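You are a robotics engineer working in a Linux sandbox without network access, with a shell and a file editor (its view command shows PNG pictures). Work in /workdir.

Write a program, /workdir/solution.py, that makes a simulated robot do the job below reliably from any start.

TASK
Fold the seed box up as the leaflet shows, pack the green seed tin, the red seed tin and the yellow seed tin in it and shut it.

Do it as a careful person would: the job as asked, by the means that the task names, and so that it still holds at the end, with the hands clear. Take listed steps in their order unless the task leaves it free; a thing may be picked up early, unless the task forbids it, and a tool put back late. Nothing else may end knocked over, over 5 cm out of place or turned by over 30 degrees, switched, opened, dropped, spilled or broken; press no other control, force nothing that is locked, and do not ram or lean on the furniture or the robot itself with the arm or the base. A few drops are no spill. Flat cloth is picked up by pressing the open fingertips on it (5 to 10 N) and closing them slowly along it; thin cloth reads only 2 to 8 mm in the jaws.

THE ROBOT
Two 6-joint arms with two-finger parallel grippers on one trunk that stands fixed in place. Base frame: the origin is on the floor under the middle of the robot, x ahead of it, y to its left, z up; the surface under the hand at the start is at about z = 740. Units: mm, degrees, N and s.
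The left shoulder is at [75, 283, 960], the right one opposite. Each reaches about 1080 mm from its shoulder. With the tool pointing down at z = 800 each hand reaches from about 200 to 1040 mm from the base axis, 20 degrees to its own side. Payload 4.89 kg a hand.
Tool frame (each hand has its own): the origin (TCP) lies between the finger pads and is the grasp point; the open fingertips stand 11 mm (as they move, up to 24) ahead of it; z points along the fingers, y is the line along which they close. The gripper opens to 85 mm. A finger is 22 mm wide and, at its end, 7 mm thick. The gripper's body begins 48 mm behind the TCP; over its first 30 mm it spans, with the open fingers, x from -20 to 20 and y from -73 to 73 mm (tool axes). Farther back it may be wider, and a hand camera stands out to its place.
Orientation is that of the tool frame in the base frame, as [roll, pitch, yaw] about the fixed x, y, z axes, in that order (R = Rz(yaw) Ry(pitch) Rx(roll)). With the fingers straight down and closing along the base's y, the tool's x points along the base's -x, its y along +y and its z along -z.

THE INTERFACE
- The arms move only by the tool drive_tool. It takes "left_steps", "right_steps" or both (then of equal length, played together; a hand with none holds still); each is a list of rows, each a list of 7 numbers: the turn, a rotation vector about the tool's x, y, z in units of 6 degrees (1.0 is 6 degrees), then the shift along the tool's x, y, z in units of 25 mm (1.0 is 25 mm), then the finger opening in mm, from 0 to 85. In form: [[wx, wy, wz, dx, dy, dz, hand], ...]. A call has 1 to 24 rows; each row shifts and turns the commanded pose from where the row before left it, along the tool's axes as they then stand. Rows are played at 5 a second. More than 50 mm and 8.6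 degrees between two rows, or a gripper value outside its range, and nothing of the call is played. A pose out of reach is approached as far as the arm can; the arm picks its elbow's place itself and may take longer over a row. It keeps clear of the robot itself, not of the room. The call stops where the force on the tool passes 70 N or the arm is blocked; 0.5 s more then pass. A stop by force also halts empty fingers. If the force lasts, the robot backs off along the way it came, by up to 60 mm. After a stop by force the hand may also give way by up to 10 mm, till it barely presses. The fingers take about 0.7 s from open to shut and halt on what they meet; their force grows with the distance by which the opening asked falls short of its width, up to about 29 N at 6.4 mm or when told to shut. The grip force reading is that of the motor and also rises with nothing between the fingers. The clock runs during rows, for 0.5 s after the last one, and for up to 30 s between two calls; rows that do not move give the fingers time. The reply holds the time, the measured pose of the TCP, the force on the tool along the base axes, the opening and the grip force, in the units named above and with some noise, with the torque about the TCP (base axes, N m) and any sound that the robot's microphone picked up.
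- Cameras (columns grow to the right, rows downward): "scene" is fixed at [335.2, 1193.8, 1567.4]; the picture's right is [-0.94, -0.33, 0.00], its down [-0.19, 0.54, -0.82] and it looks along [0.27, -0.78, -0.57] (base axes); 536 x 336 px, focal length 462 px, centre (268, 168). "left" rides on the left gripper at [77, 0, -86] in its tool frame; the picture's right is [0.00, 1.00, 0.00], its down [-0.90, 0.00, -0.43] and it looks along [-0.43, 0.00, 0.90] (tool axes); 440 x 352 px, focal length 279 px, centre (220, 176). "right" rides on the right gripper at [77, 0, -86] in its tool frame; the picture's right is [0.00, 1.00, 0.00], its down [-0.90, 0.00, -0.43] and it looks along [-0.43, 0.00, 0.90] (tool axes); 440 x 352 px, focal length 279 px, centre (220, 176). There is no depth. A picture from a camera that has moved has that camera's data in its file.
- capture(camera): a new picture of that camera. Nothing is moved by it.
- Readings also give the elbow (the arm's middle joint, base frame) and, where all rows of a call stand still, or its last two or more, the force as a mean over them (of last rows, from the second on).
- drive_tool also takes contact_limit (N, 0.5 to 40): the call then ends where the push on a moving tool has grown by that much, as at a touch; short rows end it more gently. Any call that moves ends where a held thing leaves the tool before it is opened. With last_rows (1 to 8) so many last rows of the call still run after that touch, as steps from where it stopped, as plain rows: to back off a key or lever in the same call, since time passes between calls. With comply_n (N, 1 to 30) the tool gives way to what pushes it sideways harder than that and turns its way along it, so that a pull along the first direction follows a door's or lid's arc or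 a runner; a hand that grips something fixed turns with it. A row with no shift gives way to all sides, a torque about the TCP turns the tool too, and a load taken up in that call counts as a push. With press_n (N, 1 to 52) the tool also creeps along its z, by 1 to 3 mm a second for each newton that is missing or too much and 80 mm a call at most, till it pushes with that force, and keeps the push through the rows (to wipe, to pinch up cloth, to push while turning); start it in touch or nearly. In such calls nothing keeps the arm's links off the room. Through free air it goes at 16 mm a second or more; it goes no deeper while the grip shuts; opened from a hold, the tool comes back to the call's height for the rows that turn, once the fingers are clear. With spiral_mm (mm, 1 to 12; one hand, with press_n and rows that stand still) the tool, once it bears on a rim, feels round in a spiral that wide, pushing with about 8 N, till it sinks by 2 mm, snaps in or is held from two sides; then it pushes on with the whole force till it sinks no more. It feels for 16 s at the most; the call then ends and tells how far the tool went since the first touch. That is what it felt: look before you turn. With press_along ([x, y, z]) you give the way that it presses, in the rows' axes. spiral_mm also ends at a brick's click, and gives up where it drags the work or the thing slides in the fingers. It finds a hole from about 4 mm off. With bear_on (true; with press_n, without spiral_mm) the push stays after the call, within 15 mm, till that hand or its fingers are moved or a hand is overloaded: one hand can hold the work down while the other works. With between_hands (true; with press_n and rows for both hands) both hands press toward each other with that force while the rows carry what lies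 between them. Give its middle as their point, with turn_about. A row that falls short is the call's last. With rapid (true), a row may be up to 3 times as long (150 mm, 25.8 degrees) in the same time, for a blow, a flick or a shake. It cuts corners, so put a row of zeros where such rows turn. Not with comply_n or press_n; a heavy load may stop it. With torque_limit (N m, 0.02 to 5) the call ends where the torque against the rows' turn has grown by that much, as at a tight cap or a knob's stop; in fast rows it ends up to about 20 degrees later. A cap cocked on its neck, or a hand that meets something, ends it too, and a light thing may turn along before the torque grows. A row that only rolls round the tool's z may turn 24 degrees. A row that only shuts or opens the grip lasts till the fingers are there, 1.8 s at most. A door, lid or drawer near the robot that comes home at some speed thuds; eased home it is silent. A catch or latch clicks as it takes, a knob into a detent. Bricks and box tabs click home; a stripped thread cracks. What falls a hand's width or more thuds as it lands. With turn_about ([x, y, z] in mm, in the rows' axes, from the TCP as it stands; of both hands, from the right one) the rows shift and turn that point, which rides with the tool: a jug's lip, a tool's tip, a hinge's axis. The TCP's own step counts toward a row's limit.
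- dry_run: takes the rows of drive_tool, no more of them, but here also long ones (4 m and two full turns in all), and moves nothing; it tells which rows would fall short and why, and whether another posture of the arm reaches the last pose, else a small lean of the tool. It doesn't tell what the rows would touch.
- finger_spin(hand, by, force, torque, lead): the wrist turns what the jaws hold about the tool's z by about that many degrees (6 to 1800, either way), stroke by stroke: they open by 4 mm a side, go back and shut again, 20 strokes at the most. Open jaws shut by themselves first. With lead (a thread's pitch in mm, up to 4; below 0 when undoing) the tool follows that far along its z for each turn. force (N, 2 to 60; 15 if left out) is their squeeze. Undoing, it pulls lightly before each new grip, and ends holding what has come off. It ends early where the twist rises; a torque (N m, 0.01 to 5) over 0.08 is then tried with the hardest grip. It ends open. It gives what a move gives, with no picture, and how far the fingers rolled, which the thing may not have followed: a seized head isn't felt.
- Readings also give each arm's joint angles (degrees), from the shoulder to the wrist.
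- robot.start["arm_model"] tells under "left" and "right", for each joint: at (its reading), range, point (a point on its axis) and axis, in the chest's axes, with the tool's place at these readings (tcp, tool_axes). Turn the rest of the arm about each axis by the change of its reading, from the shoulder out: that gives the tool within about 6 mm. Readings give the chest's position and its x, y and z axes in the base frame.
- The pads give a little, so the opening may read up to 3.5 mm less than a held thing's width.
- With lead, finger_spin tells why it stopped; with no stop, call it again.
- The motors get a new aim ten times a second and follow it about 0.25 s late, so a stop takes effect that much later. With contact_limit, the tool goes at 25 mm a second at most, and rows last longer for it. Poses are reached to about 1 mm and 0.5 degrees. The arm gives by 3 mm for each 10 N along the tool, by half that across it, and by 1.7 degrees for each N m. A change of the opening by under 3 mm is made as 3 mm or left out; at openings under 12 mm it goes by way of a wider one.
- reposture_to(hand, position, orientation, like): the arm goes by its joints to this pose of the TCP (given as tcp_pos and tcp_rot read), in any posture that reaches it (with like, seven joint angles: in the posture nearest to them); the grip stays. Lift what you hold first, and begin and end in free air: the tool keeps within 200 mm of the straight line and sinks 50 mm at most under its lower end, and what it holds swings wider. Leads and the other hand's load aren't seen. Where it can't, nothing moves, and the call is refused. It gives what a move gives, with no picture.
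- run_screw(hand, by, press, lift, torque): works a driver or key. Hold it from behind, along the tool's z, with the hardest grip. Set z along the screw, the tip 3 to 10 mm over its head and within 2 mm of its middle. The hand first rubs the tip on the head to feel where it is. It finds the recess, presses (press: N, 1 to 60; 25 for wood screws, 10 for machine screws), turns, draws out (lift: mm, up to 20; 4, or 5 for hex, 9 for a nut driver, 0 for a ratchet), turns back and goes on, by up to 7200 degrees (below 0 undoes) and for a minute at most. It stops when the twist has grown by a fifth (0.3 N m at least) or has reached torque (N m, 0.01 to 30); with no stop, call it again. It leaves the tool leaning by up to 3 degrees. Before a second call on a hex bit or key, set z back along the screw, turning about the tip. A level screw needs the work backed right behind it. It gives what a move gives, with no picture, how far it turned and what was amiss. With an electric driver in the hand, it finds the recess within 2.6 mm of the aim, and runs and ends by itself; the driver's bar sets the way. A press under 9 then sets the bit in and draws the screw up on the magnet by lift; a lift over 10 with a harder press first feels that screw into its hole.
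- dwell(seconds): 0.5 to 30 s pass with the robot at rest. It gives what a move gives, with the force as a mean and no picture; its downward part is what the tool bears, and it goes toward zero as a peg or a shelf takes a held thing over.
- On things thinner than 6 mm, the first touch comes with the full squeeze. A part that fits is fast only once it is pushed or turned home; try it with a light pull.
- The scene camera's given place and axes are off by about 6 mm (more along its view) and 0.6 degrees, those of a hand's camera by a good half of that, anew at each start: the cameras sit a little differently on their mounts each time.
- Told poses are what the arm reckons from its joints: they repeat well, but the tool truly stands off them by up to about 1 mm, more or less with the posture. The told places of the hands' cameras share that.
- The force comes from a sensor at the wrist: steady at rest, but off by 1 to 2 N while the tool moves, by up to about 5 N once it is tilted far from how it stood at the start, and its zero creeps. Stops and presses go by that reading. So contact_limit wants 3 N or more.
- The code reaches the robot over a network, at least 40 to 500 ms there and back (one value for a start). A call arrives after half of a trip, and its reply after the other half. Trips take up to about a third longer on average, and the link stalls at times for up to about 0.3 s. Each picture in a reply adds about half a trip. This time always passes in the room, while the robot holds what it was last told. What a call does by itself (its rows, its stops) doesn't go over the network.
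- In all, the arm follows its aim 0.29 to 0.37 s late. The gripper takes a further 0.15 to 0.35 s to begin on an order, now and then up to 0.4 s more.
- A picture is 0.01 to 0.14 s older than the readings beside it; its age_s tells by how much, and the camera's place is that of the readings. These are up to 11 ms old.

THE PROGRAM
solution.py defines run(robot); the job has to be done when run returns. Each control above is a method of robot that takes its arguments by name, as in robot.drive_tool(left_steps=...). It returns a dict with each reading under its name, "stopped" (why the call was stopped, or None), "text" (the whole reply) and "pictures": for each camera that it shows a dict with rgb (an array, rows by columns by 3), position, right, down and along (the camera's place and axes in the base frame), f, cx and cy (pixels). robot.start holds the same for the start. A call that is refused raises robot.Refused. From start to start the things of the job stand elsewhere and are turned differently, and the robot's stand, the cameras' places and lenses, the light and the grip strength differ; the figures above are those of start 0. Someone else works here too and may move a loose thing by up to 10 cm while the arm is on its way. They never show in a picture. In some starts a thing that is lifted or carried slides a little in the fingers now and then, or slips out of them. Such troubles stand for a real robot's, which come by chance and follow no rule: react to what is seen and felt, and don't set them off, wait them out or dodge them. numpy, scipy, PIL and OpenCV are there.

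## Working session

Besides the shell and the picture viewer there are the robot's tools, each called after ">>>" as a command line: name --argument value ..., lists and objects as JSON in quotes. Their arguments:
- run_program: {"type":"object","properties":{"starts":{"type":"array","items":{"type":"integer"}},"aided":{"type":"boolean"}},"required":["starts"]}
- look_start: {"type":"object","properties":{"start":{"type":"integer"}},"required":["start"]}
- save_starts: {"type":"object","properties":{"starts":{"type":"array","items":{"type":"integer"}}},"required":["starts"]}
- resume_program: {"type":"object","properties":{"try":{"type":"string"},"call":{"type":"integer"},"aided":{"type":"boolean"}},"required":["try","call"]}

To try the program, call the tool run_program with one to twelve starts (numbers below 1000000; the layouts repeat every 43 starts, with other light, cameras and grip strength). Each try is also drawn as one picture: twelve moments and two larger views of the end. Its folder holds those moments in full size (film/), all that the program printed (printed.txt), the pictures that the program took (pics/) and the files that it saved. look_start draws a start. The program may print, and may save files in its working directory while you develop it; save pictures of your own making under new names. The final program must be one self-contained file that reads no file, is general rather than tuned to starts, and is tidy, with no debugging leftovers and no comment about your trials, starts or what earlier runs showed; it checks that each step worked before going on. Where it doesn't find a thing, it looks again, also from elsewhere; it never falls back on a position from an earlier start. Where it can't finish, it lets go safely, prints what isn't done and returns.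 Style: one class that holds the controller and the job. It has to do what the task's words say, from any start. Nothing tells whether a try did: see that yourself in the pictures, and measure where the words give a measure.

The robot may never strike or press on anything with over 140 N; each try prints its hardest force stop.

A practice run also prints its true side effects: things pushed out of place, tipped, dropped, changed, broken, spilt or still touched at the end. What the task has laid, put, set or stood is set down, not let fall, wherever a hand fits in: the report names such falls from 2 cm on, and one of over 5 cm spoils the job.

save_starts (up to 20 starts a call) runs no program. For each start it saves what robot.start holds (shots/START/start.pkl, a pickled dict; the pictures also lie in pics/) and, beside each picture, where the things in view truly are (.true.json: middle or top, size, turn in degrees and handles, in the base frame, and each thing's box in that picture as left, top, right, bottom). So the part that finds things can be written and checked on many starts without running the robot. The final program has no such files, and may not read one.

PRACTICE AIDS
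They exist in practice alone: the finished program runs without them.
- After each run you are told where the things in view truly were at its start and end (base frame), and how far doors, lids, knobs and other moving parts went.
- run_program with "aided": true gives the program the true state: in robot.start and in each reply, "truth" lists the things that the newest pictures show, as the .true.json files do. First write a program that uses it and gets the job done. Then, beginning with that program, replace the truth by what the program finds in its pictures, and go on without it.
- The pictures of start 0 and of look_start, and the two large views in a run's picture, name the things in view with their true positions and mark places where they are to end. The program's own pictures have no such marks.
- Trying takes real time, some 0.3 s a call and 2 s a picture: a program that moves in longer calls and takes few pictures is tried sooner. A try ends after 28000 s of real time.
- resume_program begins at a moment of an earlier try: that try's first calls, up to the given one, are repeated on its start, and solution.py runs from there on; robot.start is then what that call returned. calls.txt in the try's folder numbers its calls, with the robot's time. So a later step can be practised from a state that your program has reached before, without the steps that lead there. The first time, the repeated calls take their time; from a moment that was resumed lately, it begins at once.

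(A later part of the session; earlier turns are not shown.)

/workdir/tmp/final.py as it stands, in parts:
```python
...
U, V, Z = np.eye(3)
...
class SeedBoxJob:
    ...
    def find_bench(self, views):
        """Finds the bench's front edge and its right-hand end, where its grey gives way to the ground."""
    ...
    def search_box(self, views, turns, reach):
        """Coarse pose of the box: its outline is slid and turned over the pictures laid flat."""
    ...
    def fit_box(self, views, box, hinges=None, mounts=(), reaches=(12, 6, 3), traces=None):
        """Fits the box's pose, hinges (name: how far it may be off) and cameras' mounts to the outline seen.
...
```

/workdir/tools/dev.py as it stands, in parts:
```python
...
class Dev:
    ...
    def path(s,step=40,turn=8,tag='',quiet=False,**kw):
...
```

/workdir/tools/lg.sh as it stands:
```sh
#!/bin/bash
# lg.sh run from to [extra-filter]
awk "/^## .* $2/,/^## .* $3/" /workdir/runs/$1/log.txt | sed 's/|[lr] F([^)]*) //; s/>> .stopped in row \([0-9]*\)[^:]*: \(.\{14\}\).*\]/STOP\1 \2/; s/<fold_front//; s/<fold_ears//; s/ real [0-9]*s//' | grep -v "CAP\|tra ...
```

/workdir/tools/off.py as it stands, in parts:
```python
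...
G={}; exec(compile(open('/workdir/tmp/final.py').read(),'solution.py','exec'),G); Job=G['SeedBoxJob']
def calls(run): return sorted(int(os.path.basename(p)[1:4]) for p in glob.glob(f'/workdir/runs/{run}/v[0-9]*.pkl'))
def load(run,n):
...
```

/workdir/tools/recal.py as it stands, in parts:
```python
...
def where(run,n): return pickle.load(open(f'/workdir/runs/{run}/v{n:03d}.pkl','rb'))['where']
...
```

>>> run_program --starts '[12,7,13,6,3,1]' --aided true

```text
start 12: the program ran to its end; ended at 752 s after 356 calls; force stops 0; side effects: none; picture: runs/035_start12/film.png
truly, at the start (base frame, mm): seed box middle [752.0, 239.0, 741.0], turned -22.0 degrees; seed tin middle [740.0, -213.0, 749.0], turned -97.0 degrees; seed box inside top [753.0, 240.0, 743.0], turned -22.0 degrees; seed tin middle [758.0, -50.0, 749.0], turned 2.0 degrees; seed tin middle [859.0, -269.0, 749.0], turned 101.0 degrees; seed box left front ear middle [595.0, 175.0, 741.0], turned to -0.0 degrees (shut 90.0, open 0.0); seed box left side middle [639.0, 284.0, 741.0], turned to 0.0 degrees (shut 90.0, open 0.0); seed box front wall middle [708.0, 130.0, 741.0], turned to -0.0 degrees (shut 90.0, open 0.0); seed box wall top middle [697.0, 103.0, 741.0], turned to -0.0 degrees (shut 90.0, open 0.0); seed box inner wall middle [687.0, 77.0, 741.0], turned to -0.0 degrees (shut 90.0, open 0.0); seed box left back ear middle [683.0, 393.0, 741.0], turned to 0.0 degrees (shut 90.0, open 0.0)
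truly, at the end (base frame, mm): seed box middle [662.0, 190.0, 741.0], turned -1.0 degrees; seed box inside top [662.0, 191.0, 743.0], turned -1.0 degrees; seed box wall top middle [660.0, 101.0, 793.0], turned to 88.9 degrees (shut 90.0, open 0.0); seed box lid flap middle [660.0, 110.0, 771.0], turned to 87.0 degrees (shut 90.0, open 0.0); seed box lid middle [662.0, 197.0, 792.0], turned to 92.7 degrees (shut 90.0, open 0.0); seed box inner wall middle [660.0, 105.0, 768.0], turned to 90.3 degrees (shut 90.0, open 0.0); seed box front wall middle [660.0, 98.0, 767.0], turned to 89.4 degrees (shut 90.0, open 0.0); seed box left lid wing middle [570.0, 195.0, 772.0], turned to 90.4 degrees (shut 90.0, open 0.0); seed box left side middle [566.0, 192.0, 767.0], turned to 90.8 degrees (shut 90.0, open 0.0); seed box right lid wing middle [751.0, 192.0, 772.0], turned to 98.6 degrees (shut 90.0, open 0.0); seed box right side middle [758.0, 188.0, 767.0], turned to 90.7 degrees (shut 90.0, open 0.0); seed box left back ear middle [596.0, 279.0, 767.0], turned to 89.9 degrees (shut 90.0, open 0.0); seed box back wall middle [664.0, 282.0, 767.0], turned to 87.6 degrees (shut 90.0, open 0.0); seed box right back ear middle [731.0, 277.0, 767.0], turned to 89.5 degrees (shut 90.0, open 0.0); leaflet middle [1027.0, 143.0, 873.0], turned -93.0 degrees
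truly, parts that move: seed box left front ear turns from 90 (shut) to 0 (open) degrees: -0 at the start, -75.6 to 93.1 on the way, 89.6 at the end; seed box left side turns from 90 (shut) to 0 (open) degrees: 0 at the start, -0.1 to 160 on the way, 90.8 at the end; seed box front wall turns from 90 (shut) to 0 (open) degrees: -0 at the start, -0 to 90.6 on the way, 89.4 at the end; seed box wall top turns from 90 (shut) to 0 (open) degrees: -0 at the start, -0 to 98.8 on the way, 88.9 at the end; seed box inner wall turns from 90 (shut) to 0 (open) degrees: -0 at the start, -0.7 to 108.9 on the way, 90.3 at the end; seed box left back ear turns from 90 (shut) to 0 (open) degrees: 0 at the start, -75.5 to 172.1 on the way, 89.9 at the end; seed box right front ear turns from 90 (shut) to 0 (open) degrees: -0 at the start, -76.8 to 92.9 on the way, 89.6 at the end; seed box right side turns from 90 (shut) to 0 (open) degrees: 0 at the start, 0 to 160.5 on the way, 90.7 at the end
survey ok: call 3, 1s, real 5s
set_out ok: call 105, 183s, real 303s
fold_sides ok: call 137, 255s, real 455s
fold_ears ok: call 171, 352s, real 653s
182 retry raise_front_wall()
fold_front ok: call 206, 452s, real 885s
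fold_lid_flaps ok: call 250, 542s, real 1086s
fold_back_wall ok: call 267, 581s, real 1173s
pack ok: call 329, 698s, real 1371s
shut ok: call 356, 752s, real 1498s
The box is folded, packed and shut.
FW=89 IW=90 LFE=90 LLW=90 LS=91 L=93 LF=87 RFE=90 RLW=99 RS=91 WT=89

start 7: the program ran to its end; ended at 700 s after 300 calls; force stops 0; side effects: none; picture: runs/035_start7/film.png
truly, at the start (base frame, mm): seed box middle [803.0, 146.0, 741.0], turned 28.0 degrees; seed tin middle [893.0, -138.0, 749.0], turned -9.0 degrees; seed box inside top [802.0, 148.0, 743.0], turned 28.0 degrees; seed tin middle [677.0, -127.0, 749.0], turned -131.0 degrees; seed tin middle [838.0, -261.0, 749.0], turned 142.0 degrees; seed box left lid wing middle [596.0, 300.0, 741.0], turned to 0.0 degrees (shut 90.0, open 0.0); seed box left back ear middle [641.0, 193.0, 741.0], turned to 0.0 degrees (shut 90.0, open 0.0); seed box lid middle [696.0, 349.0, 741.0], turned to 0.0 degrees (shut 90.0, open 0.0); seed box back wall middle [748.0, 250.0, 741.0], turned to -0.0 degrees (shut 90.0, open 0.0); seed box lid flap middle [646.0, 445.0, 741.0], turned to 0.0 degrees (shut 90.0, open 0.0); seed box left side middle [695.0, 90.0, 741.0], turned to 0.0 degrees (shut 90.0, open 0.0); seed box right lid wing middle [794.0, 404.0, 741.0], turned to 0.0 degrees (shut 90.0, open 0.0); seed box right back ear middle [857.0, 307.0, 741.0], turned to 0.0 degrees (shut 90.0, open 0.0); seed box right side middle [911.0, 203.0, 741.0], turned to 0.0 degrees (shut 90.0, open 0.0); seed box left front ear middle [749.0, -14.0, 741.0], turned to -0.0 degrees (shut 90.0, open 0.0); seed box front wall middle [857.0, 43.0, 741.0], turned to -0.0 degrees (shut 90.0, open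 0.0)
truly, at the end (base frame, mm): seed box middle [658.0, 191.0, 741.0], turned 1.0 degrees; seed box inside top [658.0, 193.0, 743.0], turned 1.0 degrees; seed box wall top middle [659.0, 103.0, 793.0], turned to 90.5 degrees (shut 90.0, open 0.0); seed box lid flap middle [659.0, 111.0, 771.0], turned to 87.1 degrees (shut 90.0, open 0.0); seed box lid middle [658.0, 198.0, 792.0], turned to 92.6 degrees (shut 90.0, open 0.0); seed box inner wall middle [659.0, 107.0, 767.0], turned to 88.7 degrees (shut 90.0, open 0.0); seed box front wall middle [659.0, 99.0, 767.0], turned to 89.4 degrees (shut 90.0, open 0.0); seed box left lid wing middle [566.0, 194.0, 772.0], turned to 89.7 degrees (shut 90.0, open 0.0); seed box left side middle [562.0, 190.0, 767.0], turned to 91.3 degrees (shut 90.0, open 0.0); seed box right lid wing middle [747.0, 196.0, 772.0], turned to 99.0 degrees (shut 90.0, open 0.0); seed box right side middle [754.0, 193.0, 767.0], turned to 90.8 degrees (shut 90.0, open 0.0); seed box left back ear middle [589.0, 278.0, 766.0], turned to 90.3 degrees (shut 90.0, open 0.0); seed box back wall middle [656.0, 284.0, 767.0], turned to 87.6 degrees (shut 90.0, open 0.0); seed box right back ear middle [724.0, 281.0, 767.0], turned to 89.5 degrees (shut 90.0, open 0.0)
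truly, parts that move: seed box left lid wing turns from 90 (shut) to 0 (open) degrees: 0 at the start, -0.3 to 172 on the way, 89.7 at the end; seed box left back ear turns from 90 (shut) to 0 (open) degrees: 0 at the start, -72.2 to 172 on the way, 90.3 at the end; seed box lid turns from 90 (shut) to 0 (open) degrees: 0 at the start, -0.5 to 92.6 on the way, 92.6 at the end; seed box back wall turns from 90 (shut) to 0 (open) degrees: -0 at the start, -0.2 to 90.8 on the way, 87.6 at the end; seed box lid flap turns from 90 (shut) to 0 (open) degrees: 0 at the start, 0 to 101.2 on the way, 87.1 at the end; seed box left side turns from 90 (shut) to 0 (open) degrees: 0 at the start, -0.3 to 159.1 on the way, 91.3 at the end; seed box right lid wing turns from 90 (shut) to 0 (open) degrees: 0 at the start, 0 to 172 on the way, 99 at the end; seed box right back ear turns from 90 (shut) to 0 (open) degrees: 0 at the start, -74.7 to 172 on the way, 89.5 at the end
survey ok: call 3, 2s, real 7s
set_out ok: call 65, 124s, real 194s
fold_sides ok: call 98, 203s, real 358s
fold_ears ok: call 132, 305s, real 565s
143 retry raise_front_wall()
fold_front ok: call 169, 413s, real 796s
fold_lid_flaps ok: call 212, 508s, real 995s
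fold_back_wall ok: call 228, 549s, real 1083s
pack ok: call 274, 644s, real 1251s
shut ok: call 300, 700s, real 1380s
The box is folded, packed and shut.
FW=89 IW=89 LFE=90 LLW=90 LS=91 L=93 LF=87 RFE=90 RLW=99 RS=91 WT=90

start 13: the program ran to its end; ended at 815 s after 337 calls; force stops 0; side effects: none; picture: runs/035_start13/film.png
truly, at the start (base frame, mm): seed box middle [804.0, 289.0, 741.0], turned -18.0 degrees; seed tin middle [662.0, -159.0, 749.0], turned 107.0 degrees; seed box inside top [804.0, 291.0, 743.0], turned -18.0 degrees; seed tin middle [717.0, -41.0, 749.0], turned -142.0 degrees; seed tin middle [879.0, -43.0, 749.0], turned -11.0 degrees; seed box left side middle [688.0, 328.0, 741.0], turned to 0.0 degrees (shut 90.0, open 0.0); seed box left front ear middle [651.0, 216.0, 741.0], turned to -0.0 degrees (shut 90.0, open 0.0); seed box left back ear middle [724.0, 439.0, 741.0], turned to 0.0 degrees (shut 90.0, open 0.0); seed box front wall middle [767.0, 178.0, 741.0], turned to -0.0 degrees (shut 90.0, open 0.0); seed box wall top middle [758.0, 151.0, 741.0], turned to -0.0 degrees (shut 90.0, open 0.0); seed box back wall middle [840.0, 401.0, 741.0], turned to -0.0 degrees (shut 90.0, open 0.0); seed box inner wall middle [749.0, 124.0, 741.0], turned to -0.0 degrees (shut 90.0, open 0.0); seed box left lid wing middle [770.0, 545.0, 741.0], turned to 0.0 degrees (shut 90.0, open 0.0); seed box right side middle [920.0, 251.0, 741.0], turned to 0.0 degrees (shut 90.0, open 0.0); seed box right front ear middle [883.0, 140.0, 741.0], turned to -0.0 degrees (shut 90.0, open 0.0); seed box lid middle [876.0, 507.0, 741.0], turned to 0.0 degrees (shut 90.0, open 0.0)
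truly, at the end (base frame, mm): seed box middle [661.0, 190.0, 741.0], turned 0.0 degrees; seed box inside top [661.0, 191.0, 743.0], turned 0.0 degrees; seed box wall top middle [661.0, 101.0, 793.0], turned to 88.1 degrees (shut 90.0, open 0.0); seed box lid flap middle [661.0, 109.0, 771.0], turned to 87.1 degrees (shut 90.0, open 0.0); seed box lid middle [661.0, 197.0, 792.0], turned to 92.6 degrees (shut 90.0, open 0.0); seed box inner wall middle [661.0, 105.0, 768.0], turned to 91.1 degrees (shut 90.0, open 0.0); seed box front wall middle [661.0, 98.0, 767.0], turned to 89.4 degrees (shut 90.0, open 0.0); seed box left lid wing middle [569.0, 194.0, 772.0], turned to 89.8 degrees (shut 90.0, open 0.0); seed box left side middle [565.0, 190.0, 767.0], turned to 90.2 degrees (shut 90.0, open 0.0); seed box right lid wing middle [750.0, 193.0, 772.0], turned to 99.4 degrees (shut 90.0, open 0.0); seed box right side middle [758.0, 189.0, 767.0], turned to 90.3 degrees (shut 90.0, open 0.0); seed box left back ear middle [594.0, 278.0, 767.0], turned to 89.5 degrees (shut 90.0, open 0.0); seed box back wall middle [662.0, 282.0, 767.0], turned to 87.6 degrees (shut 90.0, open 0.0); seed box right back ear middle [730.0, 278.0, 767.0], turned to 89.5 degrees (shut 90.0, open 0.0)
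truly, parts that move: seed box left side turns from 90 (shut) to 0 (open) degrees: 0 at the start, -0.1 to 159.9 on the way, 90.2 at the end; seed box left front ear turns from 90 (shut) to 0 (open) degrees: -0 at the start, -75.2 to 90.3 on the way, 89.6 at the end; seed box left back ear turns from 90 (shut) to 0 (open) degrees: 0 at the start, -74.6 to 172.1 on the way, 89.5 at the end; seed box front wall turns from 90 (shut) to 0 (open) degrees: -0 at the start, -0 to 90.6 on the way, 89.4 at the end; seed box wall top turns from 90 (shut) to 0 (open) degrees: -0 at the start, -0 to 98.2 on the way, 88.1 at the end; seed box back wall turns from 90 (shut) to 0 (open) degrees: -0 at the start, -0.2 to 90.8 on the way, 87.6 at the end; seed box inner wall turns from 90 (shut) to 0 (open) degrees: -0 at the start, -0.5 to 108.6 on the way, 91.1 at the end; seed box left lid wing turns from 90 (shut) to 0 (open) degrees: 0 at the start, -0.1 to 172 on the way, 89.8 at the end
survey ok: call 3, 2s, real 7s
set_out ok: call 104, 215s, real 352s
fold_sides ok: call 137, 298s, real 524s
fold_ears ok: call 171, 405s, real 748s
182 retry raise_front_wall()
fold_front ok: call 206, 514s, real 988s
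fold_lid_flaps ok: call 250, 615s, real 1228s
fold_back_wall ok: call 266, 658s, real 1322s
pack ok: call 311, 756s, real 1495s
shut ok: call 337, 814s, real 1628s
The box is folded, packed and shut.
FW=89 IW=91 LFE=90 LLW=90 LS=90 L=93 LF=87 RFE=90 RLW=99 RS=90 WT=88

start 6: the program ran to its end; ended at 694 s after 314 calls; force stops 0; side effects: none; picture: runs/035_start6/film.png
truly, at the start (base frame, mm): seed box middle [669.0, 110.0, 741.0], turned 20.0 degrees; seed tin middle [596.0, -236.0, 749.0], turned 80.0 degrees; seed box inside top [668.0, 112.0, 743.0], turned 20.0 degrees; seed tin middle [767.0, -185.0, 749.0], turned -127.0 degrees; seed tin middle [908.0, -241.0, 749.0], turned 93.0 degrees; seed box left back ear middle [514.0, 179.0, 741.0], turned to 0.0 degrees (shut 90.0, open 0.0); seed box back wall middle [629.0, 220.0, 741.0], turned to -0.0 degrees (shut 90.0, open 0.0); seed box left side middle [554.0, 69.0, 741.0], turned to 0.0 degrees (shut 90.0, open 0.0); seed box left lid wing middle [485.0, 291.0, 741.0], turned to 0.0 degrees (shut 90.0, open 0.0); seed box lid middle [591.0, 326.0, 741.0], turned to 0.0 degrees (shut 90.0, open 0.0); seed box right back ear middle [744.0, 261.0, 741.0], turned to 0.0 degrees (shut 90.0, open 0.0); seed box left front ear middle [593.0, -42.0, 741.0], turned to -0.0 degrees (shut 90.0, open 0.0); seed box inner wall middle [727.0, -54.0, 741.0], turned to -0.0 degrees (shut 90.0, open 0.0); seed box lid flap middle [555.0, 427.0, 741.0], turned to 0.0 degrees (shut 90.0, open 0.0); seed box right lid wing middle [695.0, 367.0, 741.0], turned to 0.0 degrees (shut 90.0, open 0.0); seed box front wall middle [708.0, 0.0, 741.0], turned to -0.0 degrees (shut 90.0, open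 0.0)
truly, at the end (base frame, mm): seed box middle [609.0, 233.0, 741.0], turned 0.0 degrees; seed box inside top [609.0, 235.0, 743.0], turned 0.0 degrees; seed box wall top middle [609.0, 144.0, 793.0], turned to 89.9 degrees (shut 90.0, open 0.0); seed box lid flap middle [609.0, 153.0, 771.0], turned to 87.2 degrees (shut 90.0, open 0.0); seed box lid middle [609.0, 240.0, 792.0], turned to 92.5 degrees (shut 90.0, open 0.0); seed box inner wall middle [609.0, 148.0, 767.0], turned to 89.3 degrees (shut 90.0, open 0.0); seed box front wall middle [609.0, 141.0, 767.0], turned to 89.4 degrees (shut 90.0, open 0.0); seed box left lid wing middle [517.0, 237.0, 772.0], turned to 90.1 degrees (shut 90.0, open 0.0); seed box left side middle [513.0, 234.0, 767.0], turned to 90.3 degrees (shut 90.0, open 0.0); seed box right lid wing middle [698.0, 236.0, 773.0], turned to 98.9 degrees (shut 90.0, open 0.0); seed box right side middle [706.0, 232.0, 767.0], turned to 90.3 degrees (shut 90.0, open 0.0); seed box left back ear middle [542.0, 322.0, 767.0], turned to 89.9 degrees (shut 90.0, open 0.0); seed box back wall middle [610.0, 326.0, 767.0], turned to 87.5 degrees (shut 90.0, open 0.0); seed box right back ear middle [678.0, 321.0, 767.0], turned to 89.5 degrees (shut 90.0, open 0.0)
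truly, parts that move: seed box left back ear turns from 90 (shut) to 0 (open) degrees: 0 at the start, -75 to 172.1 on the way, 89.9 at the end; seed box back wall turns from 90 (shut) to 0 (open) degrees: -0 at the start, -0.3 to 90.8 on the way, 87.5 at the end; seed box left side turns from 90 (shut) to 0 (open) degrees: 0 at the start, -0.4 to 159.9 on the way, 90.3 at the end; seed box left lid wing turns from 90 (shut) to 0 (open) degrees: 0 at the start, -0.3 to 172 on the way, 90.1 at the end; seed box lid turns from 90 (shut) to 0 (open) degrees: 0 at the start, -0.5 to 92.5 on the way, 92.5 at the end; seed box right back ear turns from 90 (shut) to 0 (open) degrees: 0 at the start, -77 to 172 on the way, 89.5 at the end; seed box left front ear turns from 90 (shut) to 0 (open) degrees: -0 at the start, -75.1 to 111.1 on the way, 89.6 at the end; seed box inner wall turns from 90 (shut) to 0 (open) degrees: -0 at the start, -1.2 to 109.2 on the way, 89.3 at the end
survey ok: call 3, 2s, real 5s
set_out ok: call 67, 118s, real 192s
fold_sides ok: call 101, 194s, real 343s
fold_ears ok: call 135, 291s, real 538s
146 retry raise_front_wall()
171 retry roll_inner_wall()
fold_front ok: call 184, 423s, real 830s
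fold_lid_flaps ok: call 227, 512s, real 1024s
fold_back_wall ok: call 243, 550s, real 1109s
pack ok: call 288, 641s, real 1270s
shut ok: call 314, 693s, real 1389s
The box is folded, packed and shut.
FW=89 IW=89 LFE=90 LLW=90 LS=90 L=92 LF=87 RFE=90 RLW=99 RS=90 WT=90

start 3: the program ran to its end; ended at 17 s after 13 calls; force stops 0; side effects: none; picture: runs/035_start3/film.png
truly, at the start (base frame, mm): seed box middle [743.0, 218.0, 741.0], turned 12.0 degrees; seed tin middle [639.0, -25.0, 749.0], turned 3.0 degrees; seed box inside top [742.0, 220.0, 743.0], turned 12.0 degrees; seed tin middle [740.0, -133.0, 749.0], turned -123.0 degrees; seed tin middle [859.0, -180.0, 749.0], turned 107.0 degrees; seed box left side middle [623.0, 192.0, 741.0], turned to 0.0 degrees (shut 90.0, open 0.0); seed box left back ear middle [598.0, 306.0, 741.0], turned to 0.0 degrees (shut 90.0, open 0.0); seed box left front ear middle [649.0, 77.0, 741.0], turned to -0.0 degrees (shut 90.0, open 0.0); seed box left lid wing middle [583.0, 421.0, 741.0], turned to 0.0 degrees (shut 90.0, open 0.0); seed box back wall middle [717.0, 332.0, 741.0], turned to -0.0 degrees (shut 90.0, open 0.0); seed box front wall middle [768.0, 103.0, 741.0], turned to -0.0 degrees (shut 90.0, open 0.0); seed box lid middle [693.0, 442.0, 741.0], turned to 0.0 degrees (shut 90.0, open 0.0); seed box wall top middle [774.0, 75.0, 741.0], turned to -0.0 degrees (shut 90.0, open 0.0); seed box inner wall middle [780.0, 47.0, 741.0], turned to -0.0 degrees (shut 90.0, open 0.0)
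truly, at the end (base frame, mm): seed box middle [743.0, 218.0, 741.0], turned 12.0 degrees; seed tin middle [639.0, -25.0, 749.0], turned 3.0 degrees; seed box inside top [742.0, 220.0, 743.0], turned 12.0 degrees; seed tin middle [740.0, -133.0, 749.0], turned -123.0 degrees; seed tin middle [859.0, -180.0, 749.0], turned 107.0 degrees; seed box left side middle [623.0, 192.0, 741.0], turned to 0.0 degrees (shut 90.0, open 0.0); seed box left back ear middle [598.0, 306.0, 741.0], turned to 0.0 degrees (shut 90.0, open 0.0); seed box left front ear middle [649.0, 77.0, 741.0], turned to -0.0 degrees (shut 90.0, open 0.0)
truly, parts that move: seed box left side turns from 90 (shut) to 0 (open) degrees: 0 at the start, 0 to 0 on the way, 0 at the end; seed box left back ear turns from 90 (shut) to 0 (open) degrees: 0 at the start, 0 to 0 on the way, 0 at the end; seed box left front ear turns from 90 (shut) to 0 (open) degrees: -0 at the start, -0 to -0 on the way, -0 at the end; seed box left lid wing turns from 90 (shut) to 0 (open) degrees: 0 at the start, 0 to 0 on the way, 0 at the end; seed box back wall turns from 90 (shut) to 0 (open) degrees: -0 at the start, -0 to -0 on the way, -0 at the end; seed box front wall turns from 90 (shut) to 0 (open) degrees: -0 at the start, -0 to -0 on the way, -0 at the end; seed box lid turns from 90 (shut) to 0 (open) degrees: 0 at the start, 0 to 0 on the way, 0 at the end; seed box wall top turns from 90 (shut) to 0 (open) degrees: -0 at the start, -0 to -0 on the way, -0 at the end
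Stopped: the bench, the blank or a tin was not found. Not done: finding the things, setting the blank out, folding the sides, folding the ears, folding the front wall, folding the lid's wings and flap, raising the back wall, packing the tins, shutting the lid.
LBE=0 LFE=-0 LS=0

start 1: the program ran to its end; ended at 683 s after 287 calls; force stops 0; side effects: none; picture: runs/035_start1/film.png
truly, at the start (base frame, mm): seed box middle [686.0, 198.0, 741.0], turned 2.0 degrees; seed tin middle [597.0, -169.0, 749.0], turned -56.0 degrees; seed box inside top [685.0, 199.0, 743.0], turned 2.0 degrees; seed tin middle [771.0, -71.0, 749.0], turned 146.0 degrees; seed tin middle [874.0, -109.0, 749.0], turned 87.0 degrees; seed box left back ear middle [559.0, 310.0, 741.0], turned to 0.0 degrees (shut 90.0, open 0.0); seed box back wall middle [681.0, 315.0, 741.0], turned to -0.0 degrees (shut 90.0, open 0.0); seed box left side middle [563.0, 193.0, 741.0], turned to 0.0 degrees (shut 90.0, open 0.0); seed box left lid wing middle [565.0, 426.0, 741.0], turned to 0.0 degrees (shut 90.0, open 0.0); seed box lid middle [677.0, 427.0, 741.0], turned to 0.0 degrees (shut 90.0, open 0.0); seed box right back ear middle [803.0, 319.0, 741.0], turned to 0.0 degrees (shut 90.0, open 0.0); seed box right side middle [808.0, 203.0, 741.0], turned to 0.0 degrees (shut 90.0, open 0.0); seed box right lid wing middle [788.0, 435.0, 741.0], turned to 0.0 degrees (shut 90.0, open 0.0); seed box left front ear middle [568.0, 76.0, 741.0], turned to -0.0 degrees (shut 90.0, open 0.0); seed box front wall middle [690.0, 81.0, 741.0], turned to -0.0 degrees (shut 90.0, open 0.0); seed box lid flap middle [672.0, 534.0, 741.0], turned to 0.0 degrees (shut 90.0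, open 0.0)
truly, at the end (base frame, mm): seed box middle [613.0, 230.0, 741.0], turned 0.0 degrees; seed box inside top [613.0, 232.0, 743.0], turned 0.0 degrees; seed box wall top middle [612.0, 142.0, 793.0], turned to 88.9 degrees (shut 90.0, open 0.0); seed box lid flap middle [612.0, 150.0, 770.0], turned to 86.8 degrees (shut 90.0, open 0.0); seed box inner wall middle [612.0, 146.0, 768.0], turned to 90.3 degrees (shut 90.0, open 0.0); seed box front wall middle [612.0, 139.0, 767.0], turned to 89.4 degrees (shut 90.0, open 0.0); seed box lid middle [613.0, 238.0, 792.0], turned to 92.9 degrees (shut 90.0, open 0.0); seed box left lid wing middle [521.0, 235.0, 772.0], turned to 90.1 degrees (shut 90.0, open 0.0); seed box left side middle [517.0, 231.0, 767.0], turned to 90.5 degrees (shut 90.0, open 0.0); seed box right lid wing middle [702.0, 234.0, 772.0], turned to 99.0 degrees (shut 90.0, open 0.0); seed box right side middle [709.0, 230.0, 767.0], turned to 90.4 degrees (shut 90.0, open 0.0); seed box left back ear middle [546.0, 319.0, 767.0], turned to 89.6 degrees (shut 90.0, open 0.0); seed box back wall middle [614.0, 323.0, 767.0], turned to 87.6 degrees (shut 90.0, open 0.0); seed box right back ear middle [681.0, 318.0, 767.0], turned to 89.5 degrees (shut 90.0, open 0.0)
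truly, parts that move: seed box left back ear turns from 90 (shut) to 0 (open) degrees: 0 at the start, -76.5 to 172.1 on the way, 89.6 at the end; seed box back wall turns from 90 (shut) to 0 (open) degrees: -0 at the start, -0.2 to 90.8 on the way, 87.6 at the end; seed box left side turns from 90 (shut) to 0 (open) degrees: 0 at the start, -0.1 to 160.3 on the way, 90.5 at the end; seed box left lid wing turns from 90 (shut) to 0 (open) degrees: 0 at the start, 0 to 172 on the way, 90.1 at the end; seed box lid turns from 90 (shut) to 0 (open) degrees: 0 at the start, -0.4 to 92.9 on the way, 92.9 at the end; seed box right back ear turns from 90 (shut) to 0 (open) degrees: 0 at the start, -77 to 172 on the way, 89.5 at the end; seed box right side turns from 90 (shut) to 0 (open) degrees: 0 at the start, 0 to 160.5 on the way, 90.4 at the end; seed box right lid wing turns from 90 (shut) to 0 (open) degrees: 0 at the start, 0 to 172 on the way, 99 at the end
survey ok: call 3, 2s, real 7s
set_out ok: call 39, 76s, real 123s
fold_sides ok: call 72, 155s, real 283s
fold_ears ok: call 107, 260s, real 497s
118 retry raise_front_wall()
fold_front ok: call 142, 364s, real 723s
fold_lid_flaps ok: call 185, 460s, real 924s
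fold_back_wall ok: call 201, 501s, real 1008s
pack ok: call 263, 629s, real 1226s
shut ok: call 287, 683s, real 1344s
The box is folded, packed and shut.
FW=89 IW=90 LFE=90 LLW=90 LS=90 L=93 LF=87 RFE=90 RLW=99 RS=90 WT=89
```

```bash
cd /workdir; cp tmp/final.py bak/final_035.py; tools/lg.sh 035_start12 raise_front roll_inner 'conta=6\|press=6\|fit\|likel\| catch_edge' | head -20;  tools/lg.sh 035_start1 raise_front roll_inner 'conta=6\|press=6\|fit\|likel\| catch_edge' | head -20; tools/lg.sh 035_start6 roll_inner seat_tabs 'likel' | head -24; cat runs/035_start3/log.txt | cut -c1-170 | head -30
```

```text
## 171 raise_front_wall
175 361 press<catch_edge press=15 |r6 (1.2,-210,-0.4) w0.0 F(-0.1,-13.9,4.2) 
176 367 press<raise_front_wall press=15 |r24 (1.1,-194,42.2) w0.0 e(1.1,-1.8,1.0) F(-1.8,-8.7,4.4) FW=5 IW=15 WT=24 BOX(662.6,194.7,-0.6)
177 369 raise_front_wall |r5 (0.7,-227,32.1) w0.0 FW=-0 IW=-1 WT=6
178 374 raise_front_wall |r24 (0.0,-159,65.3) w0.0 
179 378 raise_front_wall |r15 (-0.3,-87.4,84.2) w0.0 
180 382 raise_front_wall |r12 (0.0,-218,44.2) w0.0 
   == raise_front_wall() -> False
## 182 raise_front_wall
186 395 press<catch_edge press=15 |r6 (0.3,-209,-0.8) w0.0 F(-0.2,-14.4,2.1) 
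187 400 press<raise_front_wall press=15 |r24 (0.5,-187,42.3) w0.0 e(0.5,4.2,1.1) F(0.9,-5.8,3.8) FW=5 IW=14 WT=37
188 402 raise_front_wall |r6 (-0.1,-227,32.0) w0.0 FW=0 IW=0 WT=14
189 408 raise_front_wall |r24 (0.3,-159,64.7) w0.0 FW=36 IW=7 WT=27
190 412 raise_front_wall |r15 (0.5,-87.4,84.9) w0.0 FW=87 LFE=89 RFE=89 WT=25
191 415 raise_front_wall |r12 (-0.1,-218,44.2) w0.0 FW=42 IW=1 LFE=84 RFE=82 WT=15
   == raise_front_wall() -> True
## 193 roll_inner_wall
## 107 raise_front_wall
111 270 press<catch_edge press=15 |r6 (0.2,-209,-0.5) w0.0 e(0.1,3.2,0.5) F(-2.2,-14.1,3.6)  BOX(612.3,230.6,-0.6)
112 276 press<raise_front_wall press=15 |r24 (0.6,-194,42.1) w0.0 e(0.5,-2.9,0.9) F(-1.2,-9.2,3.3) FW=6 IW=15 WT=22
113 278 raise_front_wall |r5 (0.5,-227,31.5) w0.0 FW=0 IW=-1 WT=5
114 284 raise_front_wall |r24 (-0.9,-159,66.0) w0.0 
115 287 raise_front_wall |r15 (-1.3,-87.0,85.3) w0.0 
116 291 raise_front_wall |r12 (-0.7,-218,45.3) w0.0 
   == raise_front_wall() -> False
## 118 raise_front_wall
122 305 press<catch_edge press=15 |r6 (0.1,-209,-0.8) w0.0 e(0.1,3.3,0.2) F(-0.5,-16.0,3.7) 
123 311 press<raise_front_wall press=15 |r24 (0.3,-189,42.0) w0.0 e(0.2,2.4,0.8) F(-0.6,-7.8,3.1) FW=4 IW=14 WT=35 BOX(612.3,231.8,-0.6)
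124 313 raise_front_wall |r6 (0.1,-228,31.6) w0.0 FW=0 IW=0 WT=13
125 319 raise_front_wall |r24 (-0.4,-159,65.3) w0.0 FW=36 IW=7 WT=26
126 323 raise_front_wall |r15 (0.1,-87.9,85.8) w0.0 FW=87 LFE=89 RFE=89 RS=86 WT=23
127 326 raise_front_wall |r12 (-0.5,-218,45.0) w0.0 FW=42 IW=1 LFE=84 RFE=82 WT=14
   == raise_front_wall() -> True
## 129 roll_inner_wall
## 157 roll_inner_wall
159 366 roll_inner_wall |r20 (0.4,-91.3,55.1) w18.8 e(0.4,-2.6,2.6) F(-6.0,-11.7,6.2) FW=91 IW=3 LFE=100 RFE=97 RS=85 WT=27
160 370 roll_inner_wall |r16 (0.3,-88.9,43.3) w22.9 e(0.3,-0.5,15.9) F(-4.5,-5.6,33.5) IW=-1 LFE=111 LS=85 RFE=111 WT=80
161 375 roll_inner_wall |r21 (1.8,-79.2,12.7) w47.3 e(1.7,-2.0,5.9) F(0.1,-9.6,12.9) IW=9 LFE=93 LS=90 RFE=94 RS=90 WT=92
162 378 roll_inner_wall |r7 (0.7,-82.8,12.1) w43.5 e(0.6,7.0,4.8) STOP7 the held ['sto FW=87 IW=11 LFE=90 RFE=90 WT=97
163 379 roll_inner_wall |r1 (0.4,-86.3,14.5) w41.2 e(0.3,3.5,7.5) F(-1.3,0.1,6.2) STOP1 the held ['sto 
164 380 roll_inner_wall |r1 (0.3,-86.4,11.5) w38.3 e(0.2,3.5,4.9) F(0.1,9.0,14.2) IW=16
165 382 roll_inner_wall |r7 (0.5,-87.4,14.7) w36.0 e(0.4,7.5,8.4) F(-1.5,4.6,8.1) STOP6 the held ['sto IW=13
166 384 roll_inner_wall |r2 (0.7,-90.2,15.1) w36.0 e(0.4,4.5,8.7) F(-0.9,8.4,8.4) STOP2 the held ['sto 
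167 385 roll_inner_wall |r1 (0.5,-93.4,13.4) w39.7 e(0.3,1.5,6.6) F(-2.1,8.2,18.0) IW=17
168 386 roll_inner_wall |r3 (0.7,-91.0,13.6) w35.1 e(0.5,-3.1,7.3) F(-5.3,-5.8,21.9) 
169 389 roll_inner_wall |r6 (0.1,-89.2,91.6) w40.0 e(0.1,-3.0,-3.4) FW=51 IW=5 LFE=88 RFE=88 WT=57
      fit (609,237,-0.2) m230 s1.00 err(-1.5,0.8,0.2) FW=50 WT=40 IW=26 NS=93 NFE=85 NBE=98 FS=91 FFE=81 FBE=103
   == roll_inner_wall() -> False
## 171 roll_inner_wall
173 399 roll_inner_wall |r20 (0.7,-89.4,53.2) w18.3 F(-3.0,-5.8,0.7) FW=87 LFE=89 RFE=89
174 403 roll_inner_wall |r16 (1.1,-88.1,40.7) w22.0 e(1.0,0.3,13.5) F(-2.9,-3.2,28.2) IW=11 WT=98
175 408 roll_inner_wall |r21 (1.1,-76.6,8.5) w33.6 e(0.9,0.5,3.5) F(0.5,-1.7,5.6) FW=90 IW=51
176 411 roll_inner_wall |r7 (0.8,-89.4,8.1) w9.3 e(0.7,0.6,3.1) F(1.4,1.6,5.0) IW=109 WT=71
177 412 roll_inner_wall |r3 (0.8,-89.4,8.1) w9.3 e(0.7,-1.3,3.1) F(0.1,-6.0,7.1) 
178 414 roll_inner_wall |r6 (0.5,-85.5,96.2) w40.3 IW=100 WT=79
      fit (610,236,-0.4) m110 s0.98 err(-1.1,-0.6,-0.0) NBE=98 FBE=99
   == roll_inner_wall() -> True
## 180 seat_tabs
## 0 survey real 0s
1 2 survey |l5 (540,250,1100) w85.2 |r5 (540,-250,1100) w85.2  BOX(742.6,217.8,12.4)
2 2 survey CAP left 
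3 2 survey CAP right 
      tin green (646,-24.6) 3 (88.8,59.4) whole err(7.5,0.4) -0
      tin green (639,-23.5) 3 (88.0,58.2) whole err(0.5,1.5) -0
      tin red (742,-132) 57 (88.3,58.6) whole err(2.1,0.6) 0
      tin yellow (860,-178) -73 (84.6,57.6) whole err(1.0,1.7) 0
      fit (750,228,12.6) m136 s0.57 err(6.9,10.4,0.1)
4 6 survey |l4 (-109,130,368) w85.2 |r4 (-246,-516,368) w85.2 
5 6 survey CAP left 
6 6 survey CAP right 
      tin green (640,-23.6) 4 (86.6,58.2) whole err(0.8,1.4) 1
      tin red (742,-132) 58 (88.3,58.0) whole err(1.9,0.6) 1
      tin yellow (860,-179) -74 (83.5,57.4) whole err(1.2,0.9) -1
      fit (749,226,12.6) m136 s0.55 err(6.3,7.8,0.1)
7 10 survey |l7 (-256,1.3,308) w85.2 |r7 (-326,-331,309) w85.2 
8 10 survey CAP left 
9 10 survey CAP right 
      tin green (648,-24.6) 3 (89.2,59.1) whole err(8.6,0.4) 0
      tin green (640,-24.1) 3 (88.0,57.7) whole err(1.0,0.9) -0
      tin red (742,-132) 57 (87.7,59.6) whole err(2.4,0.5) 0
      tin yellow (860,-179) -72 (84.7,57.9) whole err(1.1,1.4) 1
      fit (752,220,12.6) m102 s0.54 err(9.8,2.1,0.2)
10 13 let_go |l3 (-262,2.6,308) w85.2 
11 14 let_go |l2 (-261,2.6,378) w85.2 
12 16 let_go |r3 (-332,-330,309) w85.2 
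13 17 let_go |r2 (-332,-330,378) w85.2 
```

```bash
cd /workdir; cat tools/off.py; cat tools/recal.py | head -40
```

```text
"""offline access to the views of a dev run"""
import sys, glob, pickle, json, os
sys.path.insert(0,'/workdir/tools')
import numpy as np, cv2
from PIL import Image
from boxm import true_frame
np.set_printoptions(precision=2,suppress=True,linewidth=200)
G={}; exec(compile(open('/workdir/tmp/final.py').read(),'solution.py','exec'),G); Job=G['SeedBoxJob']
def calls(run): return sorted(int(os.path.basename(p)[1:4]) for p in glob.glob(f'/workdir/runs/{run}/v[0-9]*.pkl'))
def load(run,n):
    d=pickle.load(open(f'/workdir/runs/{run}/v{n:03d}.pkl','rb')); h=d['hand']
    C=calls(run); p=sorted(glob.glob(f'/workdir/runs/{run}/pics/*.json'))[C.index(n)-len(C)][:-5]; pic=json.load(open(p+'.json')); pic['rgb']=np.array(Image.open(p+'.png').convert('RGB'))
    j=Job.__new__(Job); j.__dict__.update(d['state']); j.call=lambda *a,**k:{'pictures':{h:pic}}
    v=j.snap(h); v.rgb=pic['rgb']; v.where=d['where']; v.n=n; v.ttins=d['ttins']; v.truth=d['truth']
    try: v.tb=np.array(true_frame(d['truth']))
    except Exception: v.tb=None
    ren=lambda k:k.replace('left','near').replace('right','far').replace('lid wing','wing').replace('lid flap','flap')
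    v.tf={ren(k):x['now'] for k,x in d['truth'].items() if 'now' in x}
    return j,v
def draw(j,v,box=None,folds=None,scale=2,gain=8):
    box=j.box if box is None else box; folds=j.folds if folds is None else folds
    im=cv2.resize(v.rgb,None,fx=scale,fy=scale,interpolation=cv2.INTER_CUBIC); placed=j.place_panels(box,folds)
    m=cv2.resize((~v.clear).astype(np.uint8),None,fx=scale,fy=scale,interpolation=cv2.INTER_NEAREST)>0; im[m]=im[m]*0.7+np.array([0,0,50])
    P=lambda p:tuple(int(round(c)) for c in (np.clip(p,-5e3,5e3)+0.5)*scale-0.5)
    for name,(R,t) in placed.items():
        pts=np.array([(u,w,3) for u,w in G['PANELS'][name][3]])@R.T+t; px,dep=j.project(v,pts)
        if dep.min()>20:
            for a,b in zip(px,np.roll(px,-1,0)): cv2.line(im,P(a),P(b),(0,255,255),1)
    tr=j.trace_edges(v,placed,6)
    if tr:
        for nm,sp,nr,px in zip(tr.names,tr.spots,tr.normals,tr.pixels):
            R,t=placed[nm]; q=j.project(v,R@sp+t)[0]; r=(px-q)@nr
            cv2.line(im,P(q),P(q+nr*r*gain),(255,0,0),1); cv2.circle(im,P(px),1,(255,255,0),-1)
    cv2.putText(im,f'{v.n} {v.hand} {v.where}',(4,14),0,0.5,(255,255,0),1)
    return im
def sheet(ims,cols=2,out='/workdir/tmp/m.png'):
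    while len(ims)%cols: ims.append(0*ims[0])
    Image.fromarray(np.vstack([np.hstack(ims[i:i+cols]) for i in range(0,len(ims),cols)])).save(out)
from off import *
def where(run,n): return pickle.load(open(f'/workdir/runs/{run}/v{n:03d}.pkl','rb'))['where']
def recal(run,verbose=True):
    ns=[n for n in calls(run) if where(run,n).startswith('calibrate')][:6]
    L=[load(run,n) for n in ns]; j=L[-1][0]; V=[v for _,v in L]
    alone=[j.fit_box([v],j.search_box([v],[0],24),reaches=(12,8,6)) for v in V]
    fit=j.fit_box(V,j.box,mounts=('left','right'),reaches=(16,8,4,3),traces=[t for f in alone for t in f.traces])
    if verbose: print(run,'err',fit.box-V[-1].tb if V[-1].tb is not None else '',fit.matched,round(fit.share,2),fit.mounts,[(a.matched,round(a.share,2)) for a in alone])
    return j,V,fit
```

```bash
cd /workdir; cat > tmp/c9.py <<'EOF'
import sys; sys.path.insert(0,'/workdir/tools')
from recal import *
vec=G['vec']
for run in ['035_start3','035_start1','035_start6','035_start13','035_start7','035_start12','033_start5','033_start11','033_start17','033_start18','031_start10']:
    (j0,l),(j,r)=load(run,2),load(run,3); V=[l,r]
    ok=j.find_bench(V)
    j.box=vec(j.bench_front+190,150,0); j.box=j.search_box(V,range(-180,180,4),300); j.box=j.search_box(V[:1],range(-4,5,2),20)
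    a=j.fit_box(V[:1],j.box); b=j.fit_box(V[:1],j.box,mounts=['left']); c=j.fit_box(V,j.box,mounts=['left','right'],reaches=(16,8,4,3))
    print(run,ok,' | '.join(f'{x.matched} {x.share:.2f} {np.round(x.box-r.tb,1)}' for x in (a,b,c)))
    ns=[n for n in calls(run) if n>3]; cal=[n for n in ns if where(run,n).startswith('calibrate')]
    if cal:
        out=[]
        for n in [n for n in ns if n<cal[0]][:8]:
            k,v=load(run,n)
            if not v.where.startswith(('look<','drag')): continue
            s=[]
            for m in ({h:np.zeros(6) for h in('left','right')},b.mounts,c.mounts):
                k.mounts=m; x=k.fit_box([v],k.search_box([v],range(-16,17,4),130)); s.append(f'{x.share:.2f}/{np.linalg.norm((x.box-v.tb)[:2]):.0f}')
            out.append(v.hand[0]+' '.join(s))
        print('     ',' , '.join(out[:5]))
EOF
python3 tmp/c9.py
```

```text
035_start3 True 136 0.57 [ 6.9 10.4  0.1] | 238 1.00 [ 4.2 -1.   0.1] | 267 1.00 [ 2.3 -0.4  0.1]
035_start1 True 231 1.00 [ 0.4  1.2 -0.1] | 232 1.00 [-1.2  0.  -0.1] | 299 1.00 [-0.6  1.3  0.2]
      r0.99/1 0.99/1 0.99/1 , r1.00/2 1.00/2 1.00/1 , r1.00/2 1.00/2 1.00/1 , l1.00/2 1.00/1 1.00/2
035_start6 True 179 0.99 [-0.9  6.5  0.1] | 180 0.99 [0.7 2.6 0.2] | 250 1.00 [-1.5 -0.3 -0.1]
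      r0.68/4 0.68/4 1.00/2 , r0.82/2 0.82/2 1.00/2 , r0.79/2 0.79/2 1.00/2 , r0.82/3 0.82/3 1.00/2 , l0.98/6 0.98/2 0.98/1
035_start13 True 218 1.00 [-3.3 -1.4  0.1] | 219 1.00 [-6.3 -3.1  0.3] | 241 1.00 [ 0.1 -2.2  0.2]
      r1.00/7 1.00/7 0.99/3 , r0.99/6 0.99/6 1.00/3 , r1.00/6 1.00/6 0.99/3 , l0.98/4 0.93/5 0.93/2 , r0.99/6 0.99/6 1.00/3
035_start7 True 228 1.00 [ 0.  -0.4  0.2] | 229 1.00 [ 4.8 -1.   0.3] | 268 1.00 [ 2.8 -0.7  0.4]
      r0.97/2 0.97/2 1.00/4 , r0.99/3 0.99/3 1.00/4 , r0.99/2 0.99/2 1.00/3 , l0.99/1 1.00/4 1.00/3 , l0.99/1 0.99/4 1.00/3
035_start12 True 163 0.77 [-3.1  0.1 -0.3] | 206 0.98 [-1.8 -0.7 -0.3] | 250 0.98 [ 0.8  1.6 -0.1]
      r0.99/3 0.99/3 0.99/1 , r0.99/3 0.99/3 0.99/1 , r0.93/3 0.93/3 0.93/1 , r0.92/3 0.92/3 0.92/1 , l0.75/4 0.96/2 0.96/3
033_start5 True 99 0.59 [ 0.9  0.7 -0.9] | 166 0.99 [ 0.2 -3.5  0.3] | 229 1.00 [ 1.3 -1.4  0.4]
      r0.70/2 0.70/2 0.97/3 , r0.84/6 0.84/6 1.00/2 , r0.83/5 0.83/5 1.00/2 , l0.67/6 0.99/5 0.99/3
033_start11 True 190 1.00 [ 3.2 -3.   0.5] | 190 1.00 [ 2.9 -2.6  0.5] | 299 1.00 [1.9 0.6 0.6]
      r0.99/5 0.99/5 0.99/2 , r0.99/4 0.99/4 1.00/2 , r1.00/5 1.00/5 1.00/1 , r1.00/6 1.00/6 1.00/1 , l1.00/5 0.95/4 0.95/1
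033_start17 True 212 0.99 [-4.5 -7.2 -0.1] | 213 0.99 [-5.2 -5.7 -0.2] | 288 0.99 [-3.1 -3.3 -0. ]
      r0.72/1 0.72/1 1.00/5 , r0.95/1 0.95/1 0.96/5 , r0.99/2 0.99/2 1.00/5 , l0.97/6 0.97/6 0.97/3 , l0.99/7 0.99/7 0.99/4
033_start18 True 168 1.00 [ 6.1 -1.9 -0.3] | 167 1.00 [-1.6 -2.6 -0.1] | 182 1.00 [-1.4 -2.6 -0.1]
      r0.71/3 0.71/3 0.78/1 , r0.96/3 0.96/3 0.99/2 , r0.95/3 0.95/3 0.99/3 , r0.90/3 0.90/3 0.94/3 , l0.83/5 0.97/1 0.97/1
031_start10 True 200 0.98 [ 0.4 -0.   0.1] | 202 0.98 [0.6 0.3 0. ] | 316 0.98 [ 0.2 -0.5 -0. ]
      r0.95/7 0.95/7 0.97/0 , r0.98/7 0.98/7 0.99/0 , r1.00/7 1.00/7 1.00/0 , r1.00/8 1.00/8 0.99/0 , r1.00/8 1.00/8 1.00/1
```

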